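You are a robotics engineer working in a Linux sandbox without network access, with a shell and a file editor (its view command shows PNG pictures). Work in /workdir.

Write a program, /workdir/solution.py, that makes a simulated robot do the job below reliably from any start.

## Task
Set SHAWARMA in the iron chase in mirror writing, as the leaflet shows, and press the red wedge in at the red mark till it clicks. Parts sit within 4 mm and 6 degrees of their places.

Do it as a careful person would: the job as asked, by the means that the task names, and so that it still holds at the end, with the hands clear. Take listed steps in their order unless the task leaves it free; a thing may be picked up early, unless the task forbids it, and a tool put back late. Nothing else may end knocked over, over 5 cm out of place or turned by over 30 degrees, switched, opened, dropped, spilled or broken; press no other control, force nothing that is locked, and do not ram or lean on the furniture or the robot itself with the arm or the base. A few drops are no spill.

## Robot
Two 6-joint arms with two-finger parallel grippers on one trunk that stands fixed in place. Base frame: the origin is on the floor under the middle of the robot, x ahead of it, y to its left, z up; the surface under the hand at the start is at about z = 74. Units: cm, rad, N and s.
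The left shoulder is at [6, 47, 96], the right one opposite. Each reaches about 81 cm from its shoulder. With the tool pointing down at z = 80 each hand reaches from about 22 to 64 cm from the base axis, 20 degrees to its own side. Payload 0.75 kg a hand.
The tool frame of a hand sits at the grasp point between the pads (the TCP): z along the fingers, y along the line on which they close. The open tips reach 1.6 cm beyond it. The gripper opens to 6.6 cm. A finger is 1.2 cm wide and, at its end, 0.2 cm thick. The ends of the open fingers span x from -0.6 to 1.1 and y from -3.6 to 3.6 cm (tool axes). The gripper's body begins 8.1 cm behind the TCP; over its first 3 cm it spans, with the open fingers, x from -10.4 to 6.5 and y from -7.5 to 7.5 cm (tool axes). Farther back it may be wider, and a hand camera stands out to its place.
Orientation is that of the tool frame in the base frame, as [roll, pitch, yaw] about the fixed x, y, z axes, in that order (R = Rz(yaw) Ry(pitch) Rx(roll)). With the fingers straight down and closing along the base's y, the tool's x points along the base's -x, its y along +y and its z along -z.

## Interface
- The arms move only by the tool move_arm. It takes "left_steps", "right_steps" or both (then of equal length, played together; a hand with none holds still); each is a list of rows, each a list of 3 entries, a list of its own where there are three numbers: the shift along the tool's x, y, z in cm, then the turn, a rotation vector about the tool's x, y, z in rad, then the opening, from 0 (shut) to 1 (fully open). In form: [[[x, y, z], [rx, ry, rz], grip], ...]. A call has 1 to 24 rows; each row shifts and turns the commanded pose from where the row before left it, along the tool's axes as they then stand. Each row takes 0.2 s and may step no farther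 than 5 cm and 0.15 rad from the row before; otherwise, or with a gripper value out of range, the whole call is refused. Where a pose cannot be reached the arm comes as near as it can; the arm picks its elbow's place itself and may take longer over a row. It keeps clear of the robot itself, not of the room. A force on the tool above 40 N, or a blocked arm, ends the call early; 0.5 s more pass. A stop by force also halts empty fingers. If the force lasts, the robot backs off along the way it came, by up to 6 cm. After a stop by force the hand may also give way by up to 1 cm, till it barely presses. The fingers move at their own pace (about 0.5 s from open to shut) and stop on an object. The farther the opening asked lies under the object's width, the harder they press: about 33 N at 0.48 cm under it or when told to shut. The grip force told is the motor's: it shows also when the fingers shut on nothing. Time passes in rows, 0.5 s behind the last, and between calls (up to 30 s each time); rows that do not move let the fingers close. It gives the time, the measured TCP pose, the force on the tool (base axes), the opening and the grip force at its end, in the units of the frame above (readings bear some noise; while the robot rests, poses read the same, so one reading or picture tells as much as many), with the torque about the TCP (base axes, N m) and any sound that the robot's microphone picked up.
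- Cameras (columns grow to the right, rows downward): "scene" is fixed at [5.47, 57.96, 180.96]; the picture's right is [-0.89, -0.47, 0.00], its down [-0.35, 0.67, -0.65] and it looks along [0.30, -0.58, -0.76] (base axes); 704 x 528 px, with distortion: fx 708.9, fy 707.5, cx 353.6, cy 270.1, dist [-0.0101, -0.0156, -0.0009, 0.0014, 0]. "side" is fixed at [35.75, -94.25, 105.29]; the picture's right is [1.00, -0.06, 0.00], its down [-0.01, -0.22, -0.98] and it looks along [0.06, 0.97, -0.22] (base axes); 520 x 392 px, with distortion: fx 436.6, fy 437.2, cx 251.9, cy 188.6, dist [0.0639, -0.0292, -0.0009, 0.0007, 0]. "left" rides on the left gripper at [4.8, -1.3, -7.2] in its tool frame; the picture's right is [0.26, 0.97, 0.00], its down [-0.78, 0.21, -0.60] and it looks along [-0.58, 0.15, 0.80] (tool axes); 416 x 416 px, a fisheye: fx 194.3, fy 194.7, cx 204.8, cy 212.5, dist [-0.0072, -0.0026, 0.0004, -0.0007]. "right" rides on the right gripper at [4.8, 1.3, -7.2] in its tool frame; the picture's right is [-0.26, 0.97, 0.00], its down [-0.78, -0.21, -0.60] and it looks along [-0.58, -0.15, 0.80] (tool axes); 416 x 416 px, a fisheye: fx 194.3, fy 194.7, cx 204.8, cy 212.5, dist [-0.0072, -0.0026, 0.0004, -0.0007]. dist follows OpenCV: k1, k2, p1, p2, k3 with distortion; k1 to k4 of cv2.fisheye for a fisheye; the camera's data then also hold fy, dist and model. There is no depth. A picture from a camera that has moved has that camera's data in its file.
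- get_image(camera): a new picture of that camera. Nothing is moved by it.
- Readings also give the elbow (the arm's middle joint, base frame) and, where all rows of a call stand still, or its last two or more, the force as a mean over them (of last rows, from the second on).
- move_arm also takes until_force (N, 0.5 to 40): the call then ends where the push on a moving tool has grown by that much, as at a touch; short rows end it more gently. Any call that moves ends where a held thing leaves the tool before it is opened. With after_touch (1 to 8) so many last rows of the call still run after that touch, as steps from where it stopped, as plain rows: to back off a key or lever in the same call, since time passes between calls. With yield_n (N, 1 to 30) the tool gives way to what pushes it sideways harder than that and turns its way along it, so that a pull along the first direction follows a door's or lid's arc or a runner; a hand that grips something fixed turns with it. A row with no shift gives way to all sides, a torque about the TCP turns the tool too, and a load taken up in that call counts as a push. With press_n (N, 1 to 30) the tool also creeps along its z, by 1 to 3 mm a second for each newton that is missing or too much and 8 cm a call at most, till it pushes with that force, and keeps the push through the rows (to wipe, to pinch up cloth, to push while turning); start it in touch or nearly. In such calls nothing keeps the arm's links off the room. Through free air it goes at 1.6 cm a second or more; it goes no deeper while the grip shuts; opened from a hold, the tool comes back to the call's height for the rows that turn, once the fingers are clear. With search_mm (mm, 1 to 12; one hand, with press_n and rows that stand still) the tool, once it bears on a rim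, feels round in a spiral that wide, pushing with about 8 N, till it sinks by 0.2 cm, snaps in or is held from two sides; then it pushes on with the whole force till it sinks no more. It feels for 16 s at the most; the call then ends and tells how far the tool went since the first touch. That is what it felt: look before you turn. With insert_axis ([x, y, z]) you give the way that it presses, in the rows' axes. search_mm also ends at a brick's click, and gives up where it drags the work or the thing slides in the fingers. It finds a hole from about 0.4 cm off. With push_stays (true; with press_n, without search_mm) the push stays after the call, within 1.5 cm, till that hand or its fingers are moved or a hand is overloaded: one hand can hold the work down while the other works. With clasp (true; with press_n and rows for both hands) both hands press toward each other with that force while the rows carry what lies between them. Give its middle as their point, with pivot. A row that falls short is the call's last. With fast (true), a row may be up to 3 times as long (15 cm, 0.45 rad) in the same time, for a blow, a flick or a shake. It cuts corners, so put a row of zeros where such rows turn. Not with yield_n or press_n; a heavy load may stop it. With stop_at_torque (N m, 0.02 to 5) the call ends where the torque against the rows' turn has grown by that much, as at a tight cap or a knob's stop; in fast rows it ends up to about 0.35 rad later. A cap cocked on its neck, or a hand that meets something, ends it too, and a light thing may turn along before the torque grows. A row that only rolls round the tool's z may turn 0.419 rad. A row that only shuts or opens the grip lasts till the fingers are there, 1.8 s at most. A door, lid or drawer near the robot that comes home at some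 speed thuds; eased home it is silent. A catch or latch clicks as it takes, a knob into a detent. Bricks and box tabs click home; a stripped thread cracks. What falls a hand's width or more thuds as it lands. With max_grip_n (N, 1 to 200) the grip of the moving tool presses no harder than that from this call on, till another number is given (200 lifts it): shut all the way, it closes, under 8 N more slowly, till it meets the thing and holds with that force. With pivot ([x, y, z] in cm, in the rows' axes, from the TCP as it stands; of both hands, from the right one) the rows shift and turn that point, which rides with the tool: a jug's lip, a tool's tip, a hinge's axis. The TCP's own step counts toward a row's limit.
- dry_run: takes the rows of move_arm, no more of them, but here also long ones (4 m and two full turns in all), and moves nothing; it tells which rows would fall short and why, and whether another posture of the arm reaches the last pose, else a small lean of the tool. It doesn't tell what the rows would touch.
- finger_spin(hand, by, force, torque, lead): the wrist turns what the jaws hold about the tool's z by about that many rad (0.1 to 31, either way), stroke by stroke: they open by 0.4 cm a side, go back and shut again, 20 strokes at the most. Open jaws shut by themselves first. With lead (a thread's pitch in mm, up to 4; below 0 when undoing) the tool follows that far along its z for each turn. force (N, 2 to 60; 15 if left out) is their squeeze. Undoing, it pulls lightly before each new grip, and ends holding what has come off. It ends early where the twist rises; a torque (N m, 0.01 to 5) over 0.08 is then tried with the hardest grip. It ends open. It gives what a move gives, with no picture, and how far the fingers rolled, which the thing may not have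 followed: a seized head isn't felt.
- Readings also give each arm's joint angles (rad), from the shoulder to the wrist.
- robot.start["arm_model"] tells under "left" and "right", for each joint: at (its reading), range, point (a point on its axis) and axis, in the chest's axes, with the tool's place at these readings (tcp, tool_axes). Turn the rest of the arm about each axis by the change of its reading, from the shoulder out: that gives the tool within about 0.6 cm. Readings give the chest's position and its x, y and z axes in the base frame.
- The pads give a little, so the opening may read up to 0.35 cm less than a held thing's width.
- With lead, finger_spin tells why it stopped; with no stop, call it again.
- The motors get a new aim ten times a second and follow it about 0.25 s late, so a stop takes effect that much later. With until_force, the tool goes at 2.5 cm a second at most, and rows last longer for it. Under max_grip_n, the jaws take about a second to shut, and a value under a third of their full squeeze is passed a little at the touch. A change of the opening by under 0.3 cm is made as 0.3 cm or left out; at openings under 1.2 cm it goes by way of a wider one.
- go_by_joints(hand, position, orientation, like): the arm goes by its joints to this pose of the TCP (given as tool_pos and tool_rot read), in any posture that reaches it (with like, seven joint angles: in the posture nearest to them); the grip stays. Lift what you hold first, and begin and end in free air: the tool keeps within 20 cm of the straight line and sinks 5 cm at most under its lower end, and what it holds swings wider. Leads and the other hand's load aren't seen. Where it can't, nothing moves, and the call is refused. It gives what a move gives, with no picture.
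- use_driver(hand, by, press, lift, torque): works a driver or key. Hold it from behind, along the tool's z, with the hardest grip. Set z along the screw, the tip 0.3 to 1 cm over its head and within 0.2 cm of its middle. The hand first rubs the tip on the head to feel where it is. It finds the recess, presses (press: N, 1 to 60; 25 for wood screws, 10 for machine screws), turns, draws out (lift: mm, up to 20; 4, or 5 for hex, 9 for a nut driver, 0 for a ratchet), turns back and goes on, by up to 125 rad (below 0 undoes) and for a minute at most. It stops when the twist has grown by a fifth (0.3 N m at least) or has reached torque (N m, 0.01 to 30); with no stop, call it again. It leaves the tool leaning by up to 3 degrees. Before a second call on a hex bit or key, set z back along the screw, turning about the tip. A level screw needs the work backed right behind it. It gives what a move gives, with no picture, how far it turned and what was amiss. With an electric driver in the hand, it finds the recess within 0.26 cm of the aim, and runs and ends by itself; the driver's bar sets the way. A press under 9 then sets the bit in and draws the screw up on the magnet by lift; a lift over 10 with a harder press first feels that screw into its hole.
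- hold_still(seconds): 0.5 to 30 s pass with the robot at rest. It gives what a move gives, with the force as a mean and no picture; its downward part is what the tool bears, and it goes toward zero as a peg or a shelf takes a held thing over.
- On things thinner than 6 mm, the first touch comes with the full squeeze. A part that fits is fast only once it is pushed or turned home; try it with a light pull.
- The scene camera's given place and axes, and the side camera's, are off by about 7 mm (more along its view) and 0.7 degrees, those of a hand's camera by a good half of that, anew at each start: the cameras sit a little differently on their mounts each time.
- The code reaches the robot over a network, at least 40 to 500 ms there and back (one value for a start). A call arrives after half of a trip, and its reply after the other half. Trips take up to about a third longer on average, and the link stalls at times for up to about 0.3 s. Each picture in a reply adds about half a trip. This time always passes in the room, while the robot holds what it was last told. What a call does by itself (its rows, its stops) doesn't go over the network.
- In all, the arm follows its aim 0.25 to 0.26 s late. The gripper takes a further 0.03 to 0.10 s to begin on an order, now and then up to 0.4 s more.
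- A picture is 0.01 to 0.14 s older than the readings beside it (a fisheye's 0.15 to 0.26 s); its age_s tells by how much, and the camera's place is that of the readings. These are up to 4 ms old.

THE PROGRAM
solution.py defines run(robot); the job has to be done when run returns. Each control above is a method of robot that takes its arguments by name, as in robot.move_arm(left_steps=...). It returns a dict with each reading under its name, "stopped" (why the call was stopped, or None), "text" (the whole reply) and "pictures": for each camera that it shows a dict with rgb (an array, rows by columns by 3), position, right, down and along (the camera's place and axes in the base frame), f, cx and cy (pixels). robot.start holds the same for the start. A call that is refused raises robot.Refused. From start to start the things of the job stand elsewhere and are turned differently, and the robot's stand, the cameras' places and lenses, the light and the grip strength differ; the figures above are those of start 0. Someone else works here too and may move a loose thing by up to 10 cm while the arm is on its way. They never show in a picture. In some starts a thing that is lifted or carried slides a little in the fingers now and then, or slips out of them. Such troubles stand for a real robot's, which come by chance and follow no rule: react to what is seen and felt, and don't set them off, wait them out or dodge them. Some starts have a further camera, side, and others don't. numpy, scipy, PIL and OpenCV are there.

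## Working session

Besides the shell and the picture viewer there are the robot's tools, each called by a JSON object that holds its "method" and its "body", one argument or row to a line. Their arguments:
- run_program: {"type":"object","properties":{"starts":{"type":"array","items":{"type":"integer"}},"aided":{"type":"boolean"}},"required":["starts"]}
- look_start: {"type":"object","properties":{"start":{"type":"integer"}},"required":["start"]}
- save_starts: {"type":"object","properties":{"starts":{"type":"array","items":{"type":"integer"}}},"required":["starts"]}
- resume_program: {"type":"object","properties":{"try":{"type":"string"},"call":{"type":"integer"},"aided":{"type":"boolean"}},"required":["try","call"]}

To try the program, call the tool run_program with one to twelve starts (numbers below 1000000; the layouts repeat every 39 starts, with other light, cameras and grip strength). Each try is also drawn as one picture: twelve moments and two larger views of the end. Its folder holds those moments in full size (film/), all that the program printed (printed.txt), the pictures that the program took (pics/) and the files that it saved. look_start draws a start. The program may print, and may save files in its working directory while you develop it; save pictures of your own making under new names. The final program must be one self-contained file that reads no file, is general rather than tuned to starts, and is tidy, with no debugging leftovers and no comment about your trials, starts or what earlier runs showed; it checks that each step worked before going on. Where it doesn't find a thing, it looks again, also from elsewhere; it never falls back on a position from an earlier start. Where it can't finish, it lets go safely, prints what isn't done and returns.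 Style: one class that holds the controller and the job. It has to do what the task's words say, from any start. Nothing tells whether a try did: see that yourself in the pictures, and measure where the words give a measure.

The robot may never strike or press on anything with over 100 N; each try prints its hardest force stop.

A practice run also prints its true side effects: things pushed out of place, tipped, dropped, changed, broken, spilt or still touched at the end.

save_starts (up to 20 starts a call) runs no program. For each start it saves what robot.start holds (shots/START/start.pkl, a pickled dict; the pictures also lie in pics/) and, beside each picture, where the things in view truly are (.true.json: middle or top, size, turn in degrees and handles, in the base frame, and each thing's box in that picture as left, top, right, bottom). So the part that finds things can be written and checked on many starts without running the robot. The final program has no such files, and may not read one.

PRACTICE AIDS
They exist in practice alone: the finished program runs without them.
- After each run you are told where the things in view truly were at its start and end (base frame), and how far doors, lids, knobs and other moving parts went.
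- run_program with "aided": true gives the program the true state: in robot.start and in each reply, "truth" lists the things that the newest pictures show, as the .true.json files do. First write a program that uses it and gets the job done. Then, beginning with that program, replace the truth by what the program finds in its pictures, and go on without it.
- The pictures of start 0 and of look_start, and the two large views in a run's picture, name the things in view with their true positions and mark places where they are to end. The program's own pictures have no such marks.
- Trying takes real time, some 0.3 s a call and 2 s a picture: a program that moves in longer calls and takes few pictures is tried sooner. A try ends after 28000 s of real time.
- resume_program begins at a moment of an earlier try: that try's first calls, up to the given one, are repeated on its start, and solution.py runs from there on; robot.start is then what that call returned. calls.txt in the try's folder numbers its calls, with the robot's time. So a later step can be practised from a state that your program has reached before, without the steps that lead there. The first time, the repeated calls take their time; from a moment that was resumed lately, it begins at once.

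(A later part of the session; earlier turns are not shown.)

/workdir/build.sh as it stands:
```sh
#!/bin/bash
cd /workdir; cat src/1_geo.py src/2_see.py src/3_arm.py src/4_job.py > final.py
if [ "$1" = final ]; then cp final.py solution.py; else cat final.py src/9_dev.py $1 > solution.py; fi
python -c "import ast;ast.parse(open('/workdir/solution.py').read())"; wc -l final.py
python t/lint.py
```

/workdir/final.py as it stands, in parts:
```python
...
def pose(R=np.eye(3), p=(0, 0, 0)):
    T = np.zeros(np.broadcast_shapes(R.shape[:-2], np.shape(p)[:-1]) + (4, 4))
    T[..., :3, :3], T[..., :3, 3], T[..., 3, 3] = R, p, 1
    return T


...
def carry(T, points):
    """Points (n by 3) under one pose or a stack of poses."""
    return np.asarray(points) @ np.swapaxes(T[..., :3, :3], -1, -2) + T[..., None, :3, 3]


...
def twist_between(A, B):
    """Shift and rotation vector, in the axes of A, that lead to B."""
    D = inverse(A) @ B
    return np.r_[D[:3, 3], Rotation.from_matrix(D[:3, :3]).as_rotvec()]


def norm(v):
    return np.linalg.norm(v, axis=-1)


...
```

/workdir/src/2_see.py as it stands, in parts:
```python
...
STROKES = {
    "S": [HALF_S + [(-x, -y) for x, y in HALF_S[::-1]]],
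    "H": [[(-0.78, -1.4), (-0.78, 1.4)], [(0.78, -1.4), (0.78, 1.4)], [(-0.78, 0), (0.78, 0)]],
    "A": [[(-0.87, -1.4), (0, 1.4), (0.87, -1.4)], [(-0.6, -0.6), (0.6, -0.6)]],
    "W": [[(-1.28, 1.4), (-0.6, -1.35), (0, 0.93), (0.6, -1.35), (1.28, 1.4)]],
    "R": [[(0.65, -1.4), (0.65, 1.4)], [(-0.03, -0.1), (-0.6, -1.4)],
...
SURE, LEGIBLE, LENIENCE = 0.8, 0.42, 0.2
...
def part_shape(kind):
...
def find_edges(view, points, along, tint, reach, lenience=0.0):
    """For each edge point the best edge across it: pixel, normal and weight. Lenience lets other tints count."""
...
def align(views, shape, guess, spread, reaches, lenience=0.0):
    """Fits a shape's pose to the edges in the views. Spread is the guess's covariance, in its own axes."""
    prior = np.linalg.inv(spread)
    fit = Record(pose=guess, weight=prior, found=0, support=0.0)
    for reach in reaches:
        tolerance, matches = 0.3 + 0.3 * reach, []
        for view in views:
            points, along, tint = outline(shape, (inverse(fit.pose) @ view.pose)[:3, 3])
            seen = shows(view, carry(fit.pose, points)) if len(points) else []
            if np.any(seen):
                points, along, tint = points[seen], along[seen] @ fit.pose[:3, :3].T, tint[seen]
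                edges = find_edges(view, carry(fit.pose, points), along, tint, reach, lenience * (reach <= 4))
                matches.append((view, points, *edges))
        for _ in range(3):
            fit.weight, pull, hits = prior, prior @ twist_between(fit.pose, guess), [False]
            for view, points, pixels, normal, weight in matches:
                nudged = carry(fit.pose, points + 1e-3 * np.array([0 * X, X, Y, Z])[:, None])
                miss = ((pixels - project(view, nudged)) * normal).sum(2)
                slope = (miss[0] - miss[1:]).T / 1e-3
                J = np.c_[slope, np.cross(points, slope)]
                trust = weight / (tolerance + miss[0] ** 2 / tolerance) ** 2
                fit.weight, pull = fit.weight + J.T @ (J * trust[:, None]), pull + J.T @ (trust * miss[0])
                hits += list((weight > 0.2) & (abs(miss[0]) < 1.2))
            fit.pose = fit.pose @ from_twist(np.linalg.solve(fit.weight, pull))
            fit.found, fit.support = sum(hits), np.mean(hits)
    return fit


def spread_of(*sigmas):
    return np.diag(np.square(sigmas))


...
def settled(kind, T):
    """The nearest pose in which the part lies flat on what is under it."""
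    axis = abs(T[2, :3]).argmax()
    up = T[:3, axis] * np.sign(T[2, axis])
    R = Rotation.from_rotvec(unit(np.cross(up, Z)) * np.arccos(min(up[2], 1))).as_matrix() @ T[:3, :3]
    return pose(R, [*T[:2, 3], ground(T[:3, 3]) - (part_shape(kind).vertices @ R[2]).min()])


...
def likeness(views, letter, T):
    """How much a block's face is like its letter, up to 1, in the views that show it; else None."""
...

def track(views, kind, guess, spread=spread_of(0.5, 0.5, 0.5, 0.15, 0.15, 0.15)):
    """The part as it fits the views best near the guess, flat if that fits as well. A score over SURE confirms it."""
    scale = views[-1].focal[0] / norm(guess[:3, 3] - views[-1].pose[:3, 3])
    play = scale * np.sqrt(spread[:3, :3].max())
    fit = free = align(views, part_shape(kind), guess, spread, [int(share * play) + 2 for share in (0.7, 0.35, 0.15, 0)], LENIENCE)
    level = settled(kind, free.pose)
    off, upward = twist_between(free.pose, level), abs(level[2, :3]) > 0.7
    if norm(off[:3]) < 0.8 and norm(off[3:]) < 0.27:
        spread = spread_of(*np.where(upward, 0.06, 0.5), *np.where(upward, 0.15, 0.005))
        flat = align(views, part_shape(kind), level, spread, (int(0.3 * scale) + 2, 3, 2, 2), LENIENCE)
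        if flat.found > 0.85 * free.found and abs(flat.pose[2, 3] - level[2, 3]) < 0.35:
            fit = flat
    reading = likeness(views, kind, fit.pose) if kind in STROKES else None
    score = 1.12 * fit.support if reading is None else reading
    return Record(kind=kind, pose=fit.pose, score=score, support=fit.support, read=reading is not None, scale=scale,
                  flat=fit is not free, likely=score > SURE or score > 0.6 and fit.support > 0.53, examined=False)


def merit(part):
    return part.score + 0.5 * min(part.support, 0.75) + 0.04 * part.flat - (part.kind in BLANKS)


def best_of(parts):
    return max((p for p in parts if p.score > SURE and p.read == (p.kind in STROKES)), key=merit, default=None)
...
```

```bash
cd /workdir && sed -n 1,400p src/4_job.py
```

```text
ORDER = [*WORD, WEDGE]
CRUISE = 8.5
GAP, WEDGE_GAP = 0.8, -0.05
ENTERED = RIM - FLOOR - 0.3
SAME_WHEN_TURNED = ("S", "H", WEDGE)


class Typesetter:
    """The controller of both arms and the job."""

    def __init__(self, robot):
        self.robot = robot
        self.arms = [new_arm("left", 1), new_arm("right", -1)]
        self.parts, self.row = [], []
        self.chase, self.leaflet = pose(), None
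        self.kit = kit_shape(self.chase)
        self.lost_at, self.clicked = np.zeros(3), False
        self.note(robot.start)

    # Moving

    def note(self, reply):
        """Takes in the readings, and the sounds of the wedge as it clicks home or pops out."""
        self.reply, heard = reply, str(reply.get("heard"))
        if ("snap" in heard or "click" in heard) != ("pop" in heard):
            self.clicked = "pop" not in heard
        for arm in self.arms:
            R = Rotation.from_euler("xyz", reply[arm.name + "_tool_rot"]).as_matrix()
            arm.q = solve_joints(inverse(arm.shoulder) @ pose(R, reply[arm.name + "_tool_pos"]))
            arm.opening, arm.force = reply[arm.name + "_opening"], np.array(reply[arm.name + "_ft_force"])

    def jump(self, arm, aim):
        """Commands a pose in the robot's frame outright, so that the command is known."""
        self.note(self.robot.go_by_joints(hand=arm.name, position=aim[:3, 3].tolist(),
                                          orientation=Rotation.from_matrix(aim[:3, :3]).as_euler("xyz").tolist()))
        arm.aim = aim

    def send(self, arm, aims):
        """Plays commanded poses; raises InterruptedError where the robot stops on the way."""
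        rows = rows_to(arm.aim, aims, arm.grip)
        arm.aim = aims[-1]
        for first in range(0, len(rows), 24):
            self.note(self.robot.move_arm(**{arm.name + "_steps": rows[first:first + 24]}))
            if self.reply["stopped"]:
                arm.aim = arm.shoulder @ links(arm.q)[0]
                raise InterruptedError(self.reply["stopped"])

    def follow(self, arm, path, free=True):
        """Leads the joints along a path and leaves them at rest. A move through free air teaches their friction."""
        aims, last, way, run = [], arm.q, np.zeros(6), np.zeros(6)
        for q in path:
            step = np.where(abs(q - last) > DEAD_BAND, q - last, 0)
            run = np.where(step * way < 0, 0, run) + abs(step)
            way, last = np.where(step, np.sign(step), way), last + step
            aims.append(command(arm, q, way))
        self.send(arm, aims + [aims[-1], command(arm, path[-1], 0)])
        if free:
            arm.trim += 0.4 * np.array([way > 0, way < 0]) * (run > 0.01) * np.clip(arm.q - path[-1], -0.01, 0.01)

    def glide(self, arm, T, step=1.5, free=True):
        """Moves the tool straight to a pose. Tells how far from it the tool ends."""
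        self.follow(arm, line(arm.q, joints_for(arm, T), step), free)
        return tool_pose(arm)[:3, 3] - T[:3, 3]

    def travel(self, arm, T):
        """Takes the tool up, across as low as is safe, and down to a pose, with the other arm out of the way."""
        for other in self.arms:
            if other is not arm and not other.parked:
                self.park(other)
        room, body = self.room(arm), hand_points(arm.opening)[1]
        for height in CRUISE + 3 * np.arange(6):
            stations = [arm.q] + [joints_for(arm, U) for U in (raised(arm, tool_pose(arm), height), raised(arm, T, height), T)]
            up, across, down = (line(a, b, step) if norm(a - b) > 0.01 else [b]
                                for a, b, step in zip(stations, stations[1:], (2.5, 4.0, 2.5)))
            if headroom(room[2], np.array([tool_pose(arm, q) for q in across]), body).min() > 2:
                break
        arm.parked = False
        self.follow(arm, up + across + down)

    def park(self, arm):
        self.travel(arm, robot_frame(arm) @ parking(arm))
        arm.parked = True

    def set_opening(self, arm, opening, wait=True):
        arm.grip = float(np.clip(opening / FULL_OPENING, 0, 1))
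        if wait:
            self.send(arm, [arm.aim] * 3)

    def room(self, arm, without=None):
        others = [part for part in self.parts + self.row if part is not without]
        return height_map(others, self.chase, self.leaflet, robot_frame(arm))

    # Looking

    def snap(self, arm):
        """A picture from this hand, with the fingers masked. The first one also finds the camera's mount."""
        view = make_view(self.robot.get_image(camera=arm.name)["pictures"][arm.name])
        if arm.mount is None:
            view.pose = inverse(arm.shoulder @ links(arm.q)[0]) @ view.pose
            spread = adjoint(view.pose) @ spread_of(0.25, 0.25, 0.6, 0.006, 0.006, 0.006) @ adjoint(view.pose).T
            fit = align([view], finger_shape(arm.opening), pose(), spread, (20, 14, 10, 6, 4, 3, 2))
            if fit.support < 0.8:
                return None
            arm.mount = inverse(fit.pose) @ view.pose
        view.pose = arm.mount
        for side, piece in product((-1, 1), FINGER):
            cover(view, (piece + Y * arm.opening / 2) * [1, side, 1])
        view.pose = tool_pose(arm) @ arm.mount
        return view

    def look(self, arm):
        """A picture from this hand, placed in the kit's frame."""
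        view = self.snap(arm)
        clear = view.clear.copy()
        if arm.held:
            cover(view, carry(tool_pose(arm) @ arm.hold, part_shape(arm.held.kind).vertices))
        register(arm, view, self.kit)
        view.clear = clear
        return view

    def meet_kit(self, arm):
        """Finds the kit from high above and ties the arm's frame to it."""
        for x, y, tilt in ((40, 6, 0.25), (34, 0, 0.1), (44, 20, 0.35), (36, 30, 0.2)):
            self.jump(arm, pose(turn(1, -tilt) @ DOWN, [x, y * arm.side, 102]))
            self.send(arm, [command(arm, arm.q, 0)] * 2)
            arm.base, arm.spread, arm.parked = arm.shoulder, ARM_SPREAD, False
            view = self.snap(arm)
            if view:
                arm.base = inverse(locate_kit(view)) @ arm.base
                if register(arm, view, self.kit) > 130:
                    return view
        raise RuntimeError("the board with the chase is not found")

    def view_from(self, target, toward=Z, distance=17, yaws=np.arange(12) * np.pi / 6, arms=None):
        """Looks at a point from as near to this direction as an arm gets with ease."""
        turns, options = leaning(yaws), []
        for arm, angle in product(arms or self.arms, (0.15, 0.6) if toward[2] < 0.9 else (0.15,)):
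            back = -turns @ unit(np.array([-np.tan(angle), -arm.mount[1, 3] * angle / 4, 1]))
            tools = pose(turns, target + distance * back - turns @ arm.mount[:3, 3])
            cost = effort(arm, tools, FULL_OPENING, self.room(arm)) + 25 * norm(back - toward) ** 2 + 2 * arm.parked
            cost[tools[:, 2, 3] < 6.5] = np.inf
            options.append((cost.min(), arm, tools[cost.argmin()]))
        cost, arm, tool = min(options, key=lambda option: option[0])
        if cost == np.inf:
            return None
        if not arm.held:
            self.set_opening(arm, FULL_OPENING, wait=False)
        self.travel(arm, tool)
        return self.look(arm)

    def survey(self):
        """Finds the kit, the leaflet and the loose parts."""
        for arm in self.arms:
            self.jump(arm, shift(4 * Z) @ parking(arm))
            arm.parked = True
        best, self.leaflet = 0.3, shift([BOARD[1, 0] + 3, 0, TABLE])
        for arm in self.arms:
            views = [self.meet_kit(arm)]
            for x, y in ((-11, 9), (7, 9), (7, 27), (-11, 27)):
                leaflet, score = locate_leaflet(views[-1])
                if score > best:
                    self.leaflet, best = leaflet, score
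                views += filter(None, [self.view_from(np.array([x, y * arm.side, 0]), Z, 26, [0], [arm])])
            for view in views[1:]:
                self.notice(view)
            if arm is self.arms[0]:
                self.park(arm)

    def is_loose(self, part):
        """Whether a find can be a loose part, rather than a set letter or a drawing on the leaflet."""
        middle = part.pose[:3, 3]
        return ((inverse(self.leaflet) @ part.pose)[0, 3] < 0.5 and TABLE < middle[2] < 6
                and all(apart(part, other) > (2.8 if other.kind == part.kind else 1.6) for other in self.row))

    def keep(self, part):
        """Enters a part among the loose ones in place of whatever was known there."""
        if part.flat:
            part.pose = settled(part.kind, part.pose)
        self.parts = [other for other in self.parts if apart(part, other) > 1.8] + [part]

    def forget(self, part):
        self.parts = [other for other in self.parts if other is not part]
        self.lost_at = part.pose[:3, 3]

    def notice(self, view, blanks=False):
        """Brings the list of loose parts up to date with a view."""
        found = [part for part in find_parts([view], blanks) if self.is_loose(part)]
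        for part in self.parts:
            again = track([view], part.kind, part.pose)
            whole = shows(view, carry(part.pose, 1.2 * part_shape(part.kind).vertices)).all()
            plain = whole and again.scale > min(0.8 * part.scale, 9)
            twins = [other for other in found if apart(part, other) < 2.2]
            found = [other for other in found if apart(part, other) >= 2.2]
            if twins and (plain or part.kind in BLANKS) and (merit(twins[0]) > merit(again) + 0.02 or again.score < 0.6):
                self.forget(part)
                found += twins
            elif plain and again.score < 0.5:
                self.forget(part)
            elif plain and again.score > SURE and again.scale > part.scale and not part.examined:
                found.append(again)
        for part in found:
            self.keep(part)

    def examine(self, part):
        """Looks at a part from its sides, to be sure of its letter and its pose."""
        middle = part.pose[:3, 3]
        sides = [sign * axis for axis in part.pose[:3, [2, 0]].T if abs(axis[2]) < 0.72 for sign in (1, -1)]
        views = list(filter(None, (self.view_from(middle, unit(unit(side * [1, 1, 0]) + 1.1 * Z)) for side in sides)))
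        self.forget(part)
        found = views and identify(views, part)
        if found and self.is_loose(found):
            found.examined = True
            self.keep(found)

    def find(self, kind):
        """The next loose part of this kind, or a blank block that may be it. Looks round while one is missing."""
        places = [np.array([x, y, 0.0]) for x in (-16, -1, 14) for y in (-34, -17, 0, 17, 34)] + [self.lost_at * [1, 1, 0]]
        places.sort(key=lambda place: norm(place - self.lost_at))
        sights = [(place, yaws) for yaws in ([0], [-1.5, 1.5]) for place in places]
        wanted = ORDER[len(self.row):].count(kind)
        for _ in range(60):
            fitting = sorted((part for part in self.parts if part.kind == kind),
                             key=lambda part: (not self.on_chase(part), norm(part.pose[:3, 3] - self.lost_at)))
            blanks = [part for part in self.parts if part.kind in BLANKS and kind != WEDGE and len(fitting) < wanted]
            doubtful = [part for part in fitting[:1] + blanks
                        if not (part.examined or part.kind == kind and part.flat and part.pose[2, 2] > 0.9)]
            if doubtful:
                self.examine(doubtful[0])
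            elif len(fitting + blanks) < wanted and sights:
                view = self.view_from(sights[0][0], Z, 23, sights.pop(0)[1])
                if view:
                    self.notice(view, blanks=kind != WEDGE)
            elif fitting + blanks:
                return (blanks + fitting)[0]
        raise RuntimeError(f"no loose {kind} is found")

    def spot(self, view, part):
        """A known part as a view shows it, with the faces of the other set letters left out."""
        view = Record(**{**vars(view), "clear": view.clear.copy()})
        for other in self.row:
            if other is not part:
                cover(view, carry(other.pose, corners([half_size(other.kind) * [-1, -1, 1], half_size(other.kind)])))
        return track([view], part.kind, part.pose, spread_of(*[0.5] * 3, *[0.04 if part.examined else 0.15] * 3))

    def follow_chase(self, view, guess, play):
        """Keeps up with a chase that has shifted, and with the letters in it. Tells whether it is seen."""
        spread = spread_of(play, play / 2, 1e-3, 1e-4, 1e-4, play / 20)
        fit = align([view], chase_shape(), guess, spread, (int(6 + 8 * play), 5, 3, 2))
        seen = fit.found > 30 and fit.support > 0.45
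        if seen:
            for part in self.row:
                part.pose = fit.pose @ inverse(self.chase) @ part.pose
            self.chase, self.kit = fit.pose, kit_shape(fit.pose)
        return seen

    def find_chase(self, arm):
        """Looks for the chase from high above."""
        for yaw in (0, 1.5, -1.5):
            view = self.view_from(self.chase[:3, 3], Z, 26, [yaw], [arm])
            if view and self.follow_chase(view, locate_chase(view), 1.0):
                return
        raise InterruptedError("the chase is not seen")

    def on_chase(self, part):
        return within(CHANNEL, (inverse(self.chase) @ part.pose)[:3, 3], 1.0)

    def seats(self, index):
        """The right poses of a part in the chase: a letter against the row, the wedge at the red mark."""
        kind, end = ORDER[index], CHANNEL[0, 1] + sum(WIDTH[kind] for kind in ORDER[:index])
        middle = CHANNEL[1, 1] - 0.05 - WIDTH[kind] / 2 if kind == WEDGE else end + WIDTH[kind] / 2
        yaws = np.array([-1, 1] if kind in SAME_WHEN_TURNED else [-1]) * np.pi / 2
        return self.chase @ pose(turn(2, yaws), [0, middle, FLOOR + BODY / 2])

    def sits(self, part, index):
        """Whether a part is seen in its seat. For the wedge a rough match does, as its click is the proof."""
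        distance, angle = (0.6, 0.25) if part.kind == WEDGE else (0.35, 0.09)
        offs = [twist_between(seat, part.pose) for seat in self.seats(index)]
        return part.likely and any(norm(off[:3]) < distance and norm(off[3:]) < angle for off in offs)

    def check_row(self):
        """Looks the row over and cuts it back to the first letter that no view shows in its seat."""
        view = None
        for index, part in enumerate(self.row[:len(WORD)]):
            yaws = [1.5, -1.5, 0]
            while not (view and self.sits(self.spot(view, part), index)):
                if not yaws:
                    self.row, self.parts, self.lost_at = self.row[:index], self.parts + self.row[index + 1:], part.pose[:3, 3]
                    return
                view = self.view_from(part.pose[:3, 3] * [1, 0.7, 1], Z, 18, [yaws.pop()])

    # Planning

    def rests(self, part, room):
        """Poses in which the part can be put down on free board, where the arms work with ease."""
        places = square(15, 2.0).reshape(-1, 3)
        places = places[within(BOARD, places, -3)]
        space = sum(headroom(room[2], shift(places), turn(2, np.arange(12) * np.pi / 6) @ X * radius) > -0.1
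                    for radius in (0, 1.2, 2.2, 3.5, 5))
        places, space = places[space >= 3], space[space >= 3]
        homes = carry(robot_frame(self.arms[0]), [[x, y, TABLE_HEIGHT] for x, y in
                                                  ((30, 0), (34, -6), (34, 6), (33, -18), (33, 18), (43, -24), (43, 24))])
        places = places[np.unique([np.argsort(norm(places - home) - 4 * space)[:2] for home in homes])]
        lying = settled(part.kind, part.pose)[:3, :3]
        ways = [np.eye(3)] + [lying] * int(lying[2, 2] < 0.5) + [turn(1, np.pi / 2)] * int(lying[2, 2] < -0.5)
        return np.array([shift(place) @ pose(turn(2, yaw) @ way, -Z * (part_shape(part.kind).vertices @ way[2]).min())
                         for place in places for way in ways for yaw in np.arange(12) * np.pi / 6])

    def plan(self, part, failures):
        """The first step of the easiest way to the seat: arm, grasp, and the tool's pose at a rest if one is needed.

        A part that is not yet due goes to a rest. The more often it has failed, the more the grasp is varied.
        """
        room, seats = self.room(self.arms[0], without=part), shift(0.8 * Z) @ self.seats(len(self.row))
        picking = np.array([grasp_efforts(self.arms, part.kind, [part.pose], room, manner) for manner in MANNERS])
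        seating = grasp_efforts(self.arms, part.kind, seats, room)
        seating[:, :, 0] = np.inf
        onward = seating + (0 if part.kind == ORDER[len(self.row)] else np.inf)
        if (picking + onward).min() > 7 or failures > 1:
            rests = self.rests(part, room)
            leaving = grasp_efforts(self.arms, part.kind, rests, room)
            tippings = np.arange(-4, 5) * (part.kind != WEDGE)
            arrivals = np.array([np.roll(leaving, -steps, 3) + 0.6 * abs(steps) for steps in tippings])
            remaining = seating.min(1, keepdims=True)
            for _ in range(3):
                resting = arrivals.min(0) + 6 + (leaving + remaining).min((0, 2, 3, 4), keepdims=True)
                remaining = np.minimum(remaining, resting.min(1, keepdims=True))
            onward = np.concatenate([onward, resting], 1)
        total = picking + onward + 0.5 * np.reshape([arm.parked for arm in self.arms], (2, 1, 1, 1, 1))
        total += 2 * max(0, failures - 1) * np.random.default_rng(failures).random((len(MANNERS), 2, 1, 2, 1, 2))
        if total.min() == np.inf:
            self.forget(part)
            raise InterruptedError(f"no grasp reaches the {part.kind}")
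        manner, hand, goal, axis, angle, side = np.unravel_index(total.argmin(), total.shape)
        manner = MANNERS[manner]
        holds = grasps(part.kind, manner.back)[axis, :, side]
        step = Record(arm=self.arms[hand], grasp=grasps(part.kind, manner.back, manner.roll)[axis, angle, side],
                      hold=inverse(holds[angle]), span=2 * half_size(part.kind)[axis], seat=goal, rest=None)
        if goal >= len(seats):
            angle += tippings[arrivals[:, hand, goal - len(seats), axis, angle, side].argmin()]
            step.rest = rests[goal - len(seats)] @ holds[angle % len(holds)]
        return step

    # Handling. A step that fails raises InterruptedError.

    def pick(self, part, step):
        """Takes the part after two last looks at it."""
        arm, across = step.arm, (part.pose @ step.grasp)[:3, 1]
        up = unit(Z - across * across[2])
        above = up * ((part_shape(part.kind).vertices @ part.pose[:3, :3].T @ up).max() + 1.0)
        self.set_opening(arm, FULL_OPENING, wait=False)
        self.travel(arm, raised(arm, shift(above + 3.5 * Z) @ part.pose @ step.grasp, 0))
        for offset in (above, 0 * Z):
            view = self.look(arm)
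            seen = self.spot(view, part)
            if not seen.likely:
                self.forget(part)
                self.notice(view)
                raise InterruptedError(f"the {part.kind} is not where it was")
            if part.flat:
                seen.pose[:3, :3] = settled(part.kind, seen.pose)[:3, :3]
            part.pose = seen.pose
            self.set_opening(arm, step.span + PLAY, wait=False)
            miss = self.glide(arm, shift(offset) @ part.pose @ step.grasp, free=offset.any())
        for _ in range(2):
            if norm(miss) > 0.25:
                miss = self.glide(arm, part.pose @ step.grasp, free=False)
        if norm(miss) < 0.5:
            self.set_opening(arm, 0)
        self.forget(part)
        if not -0.5 < arm.opening - step.span < 0.25:
            self.set_opening(arm, max(step.span, arm.opening) + PLAY)
            raise InterruptedError(f"the fingers have missed the {part.kind}")
        arm.held, arm.hold = part, step.hold

    def check_hold(self, arm, view):
        """Learns from a view how the part sits in the fingers. Tells whether it is seen there."""
        across = abs(arm.hold[1, :3]) > 0.7
        seen = max((track([view], arm.held.kind, tool_pose(arm) @ arm.hold,
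                          spread_of(*np.where(across, 0.01, play), *np.where(across, play / 4, 0.002)))
                    for play in (0.4, 0.9)), key=merit)
        if seen.likely:
            arm.hold = inverse(tool_pose(arm)) @ seen.pose
        return seen.likely

    def let_go(self, arm):
        """Opens the hand, draws it up and gives the part as it is then seen."""
        part, arm.held = arm.held, None
        part.pose, part.examined = settled(part.kind, tool_pose(arm) @ arm.hold), False
        self.lost_at = part.pose[:3, 3]
        self.set_opening(arm, arm.opening + PLAY)
        self.glide(arm, raised(arm, shift(3 * Z) @ tool_pose(arm), CRUISE))
        self.set_opening(arm, FULL_OPENING)
        return self.spot(self.look(arm), part)

    def put_down(self, arm, tool):
        """Sets the held part on the board with the tool in about this pose."""
        self.travel(arm, raised(arm, shift(3 * Z) @ tool, 0))
        self.check_hold(arm, self.look(arm))
```

```bash
cd /workdir && sed -n 400,800p src/4_job.py
```

```text
        self.check_hold(arm, self.look(arm))
        lowest = carry(tool @ arm.hold, part_shape(arm.held.kind).vertices)[:, 2].min()
        self.glide(arm, shift(-lowest * Z) @ tool, 1.0, free=False)
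        part = self.let_go(arm)
        if part.likely:
            self.keep(part)

    def insert(self, arm, seat):
        """Lowers the held part into the channel and slides it up to the row, or the wedge up to the channel's end."""
        kind, index = arm.held.kind, len(self.row)
        gap = WEDGE_GAP if kind == WEDGE else GAP

        def tool_at(y, z):
            return shift(self.chase[:3, :3] @ [0, y, z]) @ self.seats(index)[seat] @ inverse(arm.hold)

        def off_seat():
            return (tool_pose(arm) - tool_at(0, 0))[:3, 3] @ self.chase[:3, :3]

        for width in (0.25, 0.4, 0.55):
            self.travel(arm, raised(arm, tool_at(gap, BODY + 1.2), 0))
            view = self.look(arm)
            if not self.follow_chase(view, self.chase, 0.1):
                self.find_chase(arm)
                raise InterruptedError("the chase has moved")
            seen = self.check_hold(arm, view)
            lift = max(0, RIM - carry(tool_at(0, 0), hand_points(arm.opening)[0])[:, 2].min())
            if not seen or lift > ENTERED - 0.25:
                raise InterruptedError(f"the {kind} sits badly in the fingers")
            self.glide(arm, tool_at(gap, lift), 0.5, free=False)
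            if off_seat()[2] > ENTERED:
                self.sweep(arm, tool_at(gap, lift - 0.3), off_seat()[0], width)
            if off_seat()[2] < ENTERED:
                break
        else:
            raise InterruptedError(f"the {kind} does not enter the channel")
        for beyond in (0.3, 0.55):
            if off_seat()[1] * gap > 0:
                self.glide(arm, tool_at(-beyond * np.sign(gap), lift - 0.3), 0.3, free=False)
        part = self.let_go(arm)
        if not self.sits(part, index):
            raise InterruptedError(f"the {kind} does not sit well")
        part.pose = settled(kind, part.pose)
        self.row.append(part)

    def sweep(self, arm, tool, aside, width):
        """Leans a part lightly on the rim and turns the waist to and fro, so that the part slides into the channel."""
        rate = (arm.base[:3, :3] @ levers(arm.q)[0]) @ self.chase[:3, 0]
        swing = np.copysign(width, aside)
        shifts = np.interp(np.arange(22), [0, 7, 18, 21], [0, -aside - swing, -aside + swing, -aside])
        self.follow(arm, list(joints_for(arm, tool) + np.outer(np.clip(shifts / rate, -0.03, 0.03), np.eye(6)[0])), free=False)

    def press(self, arm, tool):
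        """Lands the shut fingers on the wedge and pushes down harder and harder till it clicks."""
        along, aim = self.chase[:3, 1], tool
        for _ in range(4):
            self.glide(arm, shift(Z) @ aim)
            self.glide(arm, aim, 0.5, free=False)
            landed = tool_pose(arm)[:3, 3]
            if abs((landed - tool[:3, 3]) @ along) < 0.15:
                break
            aim = shift(0.7 * (tool[:3, 3] - landed) * [1, 1, 0]) @ aim
        resting, leaned = arm.aim, 0.0
        for force in range(4, 25, 2):
            q = solve_joints(inverse(arm.shoulder) @ resting) - force * COMPLIANCE * levers(arm.q)[:, 2]
            self.send(arm, [shift(-leaned * along @ arm.base[:3, :3]) @ arm.shoulder @ links(q)[0]] * 3)
            drift = tool_pose(arm)[:3, 3] - landed
            leaned += drift @ along
            if self.clicked or norm(drift) > 0.8:
                break
        self.send(arm, [arm.aim @ from_twist(share * twist_between(arm.aim, resting)) for share in (0.3, 0.6, 1)])
        self.glide(arm, shift(2 * Z) @ tool, free=False)

    def recover(self):
        """After a mishap: draws the working hand up, learns its command anew, and puts down what it still holds."""
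        for arm in self.arms:
            if arm.parked:
                continue
            if arm.held:
                self.lost_at = tool_pose(arm)[:3, 3]
            self.glide(arm, raised(arm, shift(2 * Z) @ tool_pose(arm), CRUISE), free=False)
            self.jump(arm, arm.aim)
            if arm.held and arm.opening > 1:
                arm.held.pose = tool_pose(arm) @ arm.hold
                room = self.room(arm)
                tools = self.rests(arm.held, room) @ inverse(arm.hold)
                self.put_down(arm, tools[effort(arm, tools, arm.opening + PLAY, room).argmin()])
            arm.held = None

    # The job

    def set_part(self, kind):
        """Clears the chase and brings one part to its seat, by way of rests where a single grasp does not do."""
        failures, upset = 0, False
        for _ in range(24):
            try:
                if upset:
                    self.recover()
                    upset = False
                part = self.find(kind)
                part = next((other for other in self.parts if other.kind != kind and self.on_chase(other)), part)
                step = self.plan(part, failures)
                self.pick(part, step)
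                if step.rest is None:
                    return self.insert(step.arm, step.seat)
                self.put_down(step.arm, step.rest)
            except (InterruptedError, self.robot.Refused) as trouble:
                print(f"While setting the {kind}: {trouble}")
                failures, upset = failures + 1, True
        raise RuntimeError(f"the {kind} could not be set")

    def lock(self):
        """Presses the wedge home and takes the hand away."""
        wedge, seat = self.row[-1], self.seats(len(WORD))[0]
        tools = seat @ pose(leaning([-np.pi / 2, np.pi / 2]), (WEDGE_TOP - BODY / 2) * Z) @ shift(-TIP)
        costs = np.array([effort(arm, tools, 0, self.room(arm, without=wedge)) for arm in self.arms])
        if costs.min() == np.inf:
            raise RuntimeError("the wedge is out of reach")
        hand, lean = np.unravel_index(costs.argmin(), costs.shape)
        arm = self.arms[hand]
        try:
            self.travel(arm, raised(arm, shift(2 * Z) @ tools[lean], 0))
            self.look(arm)
            self.set_opening(arm, 0)
            self.press(arm, tools[lean])
        except (InterruptedError, self.robot.Refused) as trouble:
            print(f"While pressing the wedge: {trouble}")
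            self.recover()

    def work(self):
        self.survey()
        for _ in range(6):
            for kind in WORD[len(self.row):]:
                self.set_part(kind)
            self.check_row()
            if len(self.row) < len(WORD):
                continue
            self.set_part(WEDGE)
            self.lock()
            self.check_row()
            if len(self.row) == len(ORDER):
                if self.clicked:
                    return
                self.parts.append(self.row.pop())
        raise RuntimeError("the row does not lock")

    def withdraw(self):
        """Lets go of everything and takes both hands clear."""
        for _ in range(3):
            try:
                self.recover()
                for arm in self.arms:
                    if not arm.parked:
                        self.park(arm)
                return
            except (InterruptedError, self.robot.Refused) as trouble:
                print(f"While withdrawing: {trouble}")

    def run(self):
        try:
            self.work()
            print(f"{WORD} is set and the wedge has clicked home.")
        except (RuntimeError, InterruptedError, self.robot.Refused) as trouble:
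            left = ORDER[len(self.row):] + ["the press on the wedge"] * (not self.clicked)
            print(f"Stopped, as {trouble}. Not done: {', '.join(left) or 'the last check'}.")
        self.withdraw()


def robot_frame(arm):
    return arm.base @ inverse(arm.shoulder)


def parking(arm):
    return pose(DOWN, [31, 50 * arm.side, 98])


def run(robot):
    Typesetter(robot).run()
```

```bash
cd /workdir && ls t && cat t/b1.py && echo ------- && cat t/b2.py && echo ------ && cat t/b3.py && echo ----- && cat t/d1.py && ls; ls runs 2>/dev/null | tail -30
```

```text
b1.py
b2.py
b3.py
c1.py
c2.py
close.pkl
close3.pkl
close_010_start5.pkl
close_012_start0.pkl
close_012_start3.pkl
close_015_start0.pkl
close_015_start26.pkl
close_015_start27.pkl
close_015_start34.pkl
close_015_start37.pkl
close_015_start9.pkl
d1.py
d2.py
d3.py
d4.py
e4.py
e5.py
g1.py
lag.py
lag2.py
lint.py
mkresume.py
pv.py
r1.py
r2.py
r3.py
r4.py
r5.py
r6.py
r7.py
replay.py
state_010_start3_395.b64
views.pkl
views_015_start0.pkl
views_015_start26.pkl
views_015_start27.pkl
views_015_start34.pkl
views_015_start37.pkl
views_015_start9.pkl
exec(open('t/replay.py').read())
D=[(f.split('_',1)[1][:-4],)+x for f in sorted(glob.glob('t/close_01[0-9]*.pkl')) for x in pickle.load(open(f,'rb')) if len(x)==8]
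D=[d for d in D if not (d[0]=='015_start37' and 44<d[1]<130)]
rng=np.random.default_rng(0); S=[turn(2,rng.random()*7)@X*rng.uniform(1.2,5) for d in D]
def bench(name,show=0):
    pos=[];neg=[]
    for (run,i,v,k,T,sc,who,g,a),s in zip(D,S):
        r=_track([v],k,g,*a); pos.append((r.support,r.read,r.score,k==WEDGE,norm((r.pose-T)[:3,3]),norm((r.pose-g)[:3,3]),sc))
        n=_track([v],k,shift(s)@g,*a)
        if norm((n.pose-T)[:3,3])>.5 and shows(v,carry(n.pose,part_shape(k).vertices)).mean()>.6: neg.append((n.support,n.read,n.score,k==WEDGE))
    pos=np.array(pos);neg=np.array(neg)
    print(name,'moved vs old',np.percentile(pos[:,4],[50,90,99]))
    for nm,f in (('read',lambda A:A[:,1]>0),('unread',lambda A:(A[:,1]==0)&(A[:,3]==0)),('wedge',lambda A:A[:,3]>0)):
        print('  ',nm,f(pos).sum(),'pos',np.sort(pos[f(pos),0])[:14],np.median(pos[f(pos),0]).round(2),'neg',f(neg).sum(),np.sort(neg[f(neg),0])[::-1][:8],np.median(neg[f(neg),0]).round(2))
    if show:
        ims=[]
        for j in np.argsort(pos[:,0])[:show]:
            run,i,v,k,T,sc,who,g,a=D[j]; r=_track([v],k,g,*a); ims.append(overlay(v,part_shape(k),r.pose,half=60,size=300,txt=f'{run[4:]} {i} {r.support:.2f} {r.score:.2f}'))
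        sheet(ims,6,'s')
    return pos,neg
if __name__=='__main__':
  print(len(D))
  for LENIENCE,LEN_REACH in ((0,2),(.15,2),(.3,2),(.3,4),(.5,2)): bench((LENIENCE,LEN_REACH))
-------
__name__='x'; exec(open('t/b1.py').read())
LENIENCE,LEN_REACH=.2,4
pos,neg=bench('a',24)
------
exec(open('t/replay.py').read())
import time
for f in sorted(glob.glob('t/views_*.pkl')):
  V,EX=pickle.load(open(f,'rb'))
  for p,a,b in EX:
    t0=time.time(); r=(lambda:identify(V[a:b],p))(); print(f[8:-4],b-1,b-a,desc(p),'->',r and desc(r)+' %.2f'%r.support,'%.1fs'%(time.time()-t0))
-----
import os,sys; run_=sys.argv[1]; os.environ['SRC']=f'/workdir/runs/{run_}/solution.py'
exec(open('t/replay.py').read())
EX=[]
_ex=Typesetter.examine
def ex(s,part):
    n=len(VIEWS); p=Record(**vars(part)); _ex(s,part); EX.append((p,n,len(VIEWS)))
Typesetter.examine=ex
T_=[]
_t=track
def track(views,kind,guess,*a):
    r=_t(views,kind,guess,*a); LAST[0]=r
    if sys._getframe(1).f_code.co_name=='spot' or sys._getframe(2).f_code.co_name=='check_hold': T_.append((NP[0]-1,views[-1],r.kind,r.pose.copy(),r.score,sys._getframe(1).f_code.co_name,guess.copy(),a))
    return r
s,V=replay(run_)
pickle.dump(T_,open(f't/close_{run_}.pkl','wb'))
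pickle.dump((V,EX),open(f't/views_{run_}.pkl','wb'))
print(len(V),len(EX))
build.sh
exp
final.py
pics
runs
shots
solution.py
src
start0
summ.py
t
v
006_start0
006_start27
006_start34
006_start37
006_start38
006_start9
007_start5
008_start5
009_start5
010_start3
010_start5
011_start3
012_start0
012_start3
012_start5
013_start3
014_start3
015_start0
015_start26
015_start27
015_start34
015_start37
015_start9
016_start10
016_start14
016_start2
016_start31
016_start36
016_start6
017_start0
```

```bash
cd /workdir && cat t/replay.py && python - <<'E'
import re
p='src/2_see.py'; s=open(p).read()
s=s.replace("edges = find_edges(view, carry(fit.pose, points), along, tint, reach, lenience * (reach <= 4))","edges = find_edges(view, carry(fit.pose, points), along, tint, reach, lenience)")
old=s[s.index("def track("):s.index("def merit(")]
new='''def track(views, kind, guess, spread=spread_of(0.5, 0.5, 0.5, 0.15, 0.15, 0.15)):
    """The part as it fits the views best near the guess, flat if that fits as well. A score over SURE confirms it."""
    shape, scale = part_shape(kind), views[-1].focal[0] / norm(guess[:3, 3] - views[-1].pose[:3, 3])
    play = scale * np.sqrt(spread[:3, :3].max())
    fit = free = align(views, shape, guess, spread, [int(share * play) + 2 for share in (0.7, 0.35, 0.15, 0)])
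    level = settled(kind, free.pose)
    off, upward = twist_between(free.pose, level), abs(level[2, :3]) > 0.7
    if norm(off[:3]) < 0.8 and norm(off[3:]) < 0.27:
        spread = spread_of(*np.where(upward, 0.06, 0.5), *np.where(upward, 0.15, 0.005))
        flat = align(views, shape, level, spread, (int(0.3 * scale) + 2, 3, 2, 2))
        if flat.found > 0.85 * free.found and abs(flat.pose[2, 3] - level[2, 3]) < 0.35:
            fit = flat
    support = align(views, shape, fit.pose, spread_of(*[SP[0]] * 3, *[SP[1]] * 3), SP[2], LENIENCE).support
    reading = likeness(views, kind, fit.pose) if kind in STROKES else None
    score = 1.12 * support if reading is None else reading
    return Record(kind=kind, pose=fit.pose, score=score, support=support, read=reading is not None, scale=scale,
                  flat=fit is not free, likely=score > SURE or score > 0.6 and support > 0.53, examined=False)


SP = (0.01, 0.001, (2,))


'''
s=s.replace(old,new); open(p,'w').write(s)
E
./build.sh; ls t/close_016* 2>/dev/null; for r in 016_start10 016_start14 016_start2; do python t/d1.py $r | tail -1; done & for r in 016_start31 016_start36 016_start6; do python t/d1.py $r | tail -1; done; wait
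```

```text
"""usage: exec'd; replay(run) -> (job, views); replies come from the tape whatever is asked"""
import os,glob,sys
os.environ['DEVLOG']='/tmp/replay.txt'
exec(open(os.environ.get('SRC','/workdir/solution.py')).read()); exec(open('/workdir/exp/vw.py').read())
def load(d):
    start,tape,moves=pickle.load(open(f'/workdir/runs/{d}/tape.pkl','rb'))[:3]
    F=sorted((f for f in glob.glob(f'/workdir/runs/{d}/pics/*.png') if '/000_' not in f),key=lambda f:int(f.split('/')[-1].split('_')[0]))
    return start,tape,F
class Fake:
    class Refused(Exception): pass
    def __init__(s,d,upto): s.start,s.tape,s.F=load(d); s.i=0; s.k=0; s.upto=upto
    def __getattr__(s,n):
        def f(**k):
            if s.i>=min(len(s.tape),s.upto): raise KeyboardInterrupt
            m,r=s.tape[s.i]; s.i+=1
            if m!=n: print('diverged at',s.i,m,n); raise KeyboardInterrupt
            if isinstance(r,str): raise s.Refused(r)
            if n=='get_image':
                for p in r['pictures'].values(): p['rgb']=cv2.imread(s.F[s.k])[...,::-1]
                s.k+=1
            return r
        return f
VIEWS=[]
wrap('snap',lambda s,r,c,arm:VIEWS.append(r))
def replay(d,upto=9999):
    VIEWS.clear(); TAPE.clear(); NP[0]=0; s=Typesetter(Tape(Fake(d,upto)))
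    try: s.run() if hasattr(s,"run") else s.work()
    except KeyboardInterrupt: pass
    except (RuntimeError,InterruptedError) as e: print(e)
    return s,VIEWS
def overlay(v,shape,T,half=60,size=400,txt=''):
    c=project(v,T[:3,3]).astype(int) if half<200 else np.array([208,208]); k=size/2/half
    im=np.pad(v.image*(.75+.25*v.clear[...,None]),((half,half),(half,half),(0,0)))[c[1]:c[1]+2*half,c[0]:c[0]+2*half]
    im=cv2.resize(im,(size,size),interpolation=cv2.INTER_CUBIC).clip(0,255).astype(np.uint8)
    P,t,w=outline(shape,(inverse(T)@v.pose)[:3,3]); P=carry(T,P); px,n,wt=find_edges(v,P,t@T[:3,:3].T,w,2); uv=project(v,P)
    for u,ok,sh in zip(uv,(wt>.2)&(abs(((px-uv)*n).sum(1))<1.2),shows(v,P)):
        if sh: cv2.circle(im,tuple(((u-c+half+.5)*k).astype(int).tolist()),1,(0,255,0) if ok else (0,80,255),-1)
    cv2.putText(im,txt,(2,14),0,.5,(255,255,255),1)
    return im
1363 final.py
unused ['least_squares', 'force']
long [861, 1076, 1236]
While setting the H: stopped in row 7 (left hand): the force on the tool passed its limit at 40 N (the readings are from after the stop); the commanded pose is now the measured one
While setting the R: the R does not sit well
While setting the M: the M does not sit well
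While setting the H: the H does not sit wellTraceback (most recent call last):
  File "/workdir/t/d1.py", line 14, in <module>
    s,V=replay(run_)
        ~~~~~~^^^^^^
  File "<string>", line 27, in replay
  File "<string>", line 1343, in run
  File "<string>", line 1321, in work
  File "<string>", line 1307, in lock
  File "<string>", line 1254, in press
NameError: name 'clicked' is not defined. Did you mean: 'self.clicked'?
Traceback (most recent call last):
  File "/workdir/t/d1.py", line 14, in <module>
    s,V=replay(run_)
        ~~~~~~^^^^^^
  File "<string>", line 27, in replay
  File "<string>", line 1343, in run
  File "<string>", line 1321, in work
  File "<string>", line 1307, in lock
  File "<string>", line 1254, in press
NameError: name 'clicked' is not defined. Did you mean: 'self.clicked'?
Traceback (most recent call last):
  File "/workdir/t/d1.py", line 14, in <module>
    s,V=replay(run_)
        ~~~~~~^^^^^^
  File "<string>", line 27, in replay
  File "<string>", line 1343, in run
  File "<string>", line 1321, in work
  File "<string>", line 1307, in lock
  File "<string>", line 1254, in press
NameError: name 'clicked' is not defined. Did you mean: 'self.clicked'?
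Traceback (most recent call last):
  File "/workdir/t/d1.py", line 14, in <module>
    s,V=replay(run_)
        ~~~~~~^^^^^^
  File "<string>", line 27, in replay
  File "<string>", line 1343, in run
  File "<string>", line 1321, in work
  File "<string>", line 1307, in lock
  File "<string>", line 1254, in press
NameError: name 'clicked' is not defined. Did you mean: 'self.clicked'?
Traceback (most recent call last):
  File "/workdir/t/d1.py", line 14, in <module>
    s,V=replay(run_)
        ~~~~~~^^^^^^
  File "<string>", line 27, in replay
  File "<string>", line 1343, in run
  File "<string>", line 1321, in work
  File "<string>", line 1307, in lock
  File "<string>", line 1254, in press
NameError: name 'clicked' is not defined. Did you mean: 'self.clicked'?
Traceback (most recent call last):
  File "/workdir/t/d1.py", line 14, in <module>
    s,V=replay(run_)
        ~~~~~~^^^^^^
  File "<string>", line 27, in replay
  File "<string>", line 1343, in run
  File "<string>", line 1321, in work
  File "<string>", line 1307, in lock
  File "<string>", line 1254, in press
NameError: name 'clicked' is not defined. Did you mean: 'self.clicked'?
```

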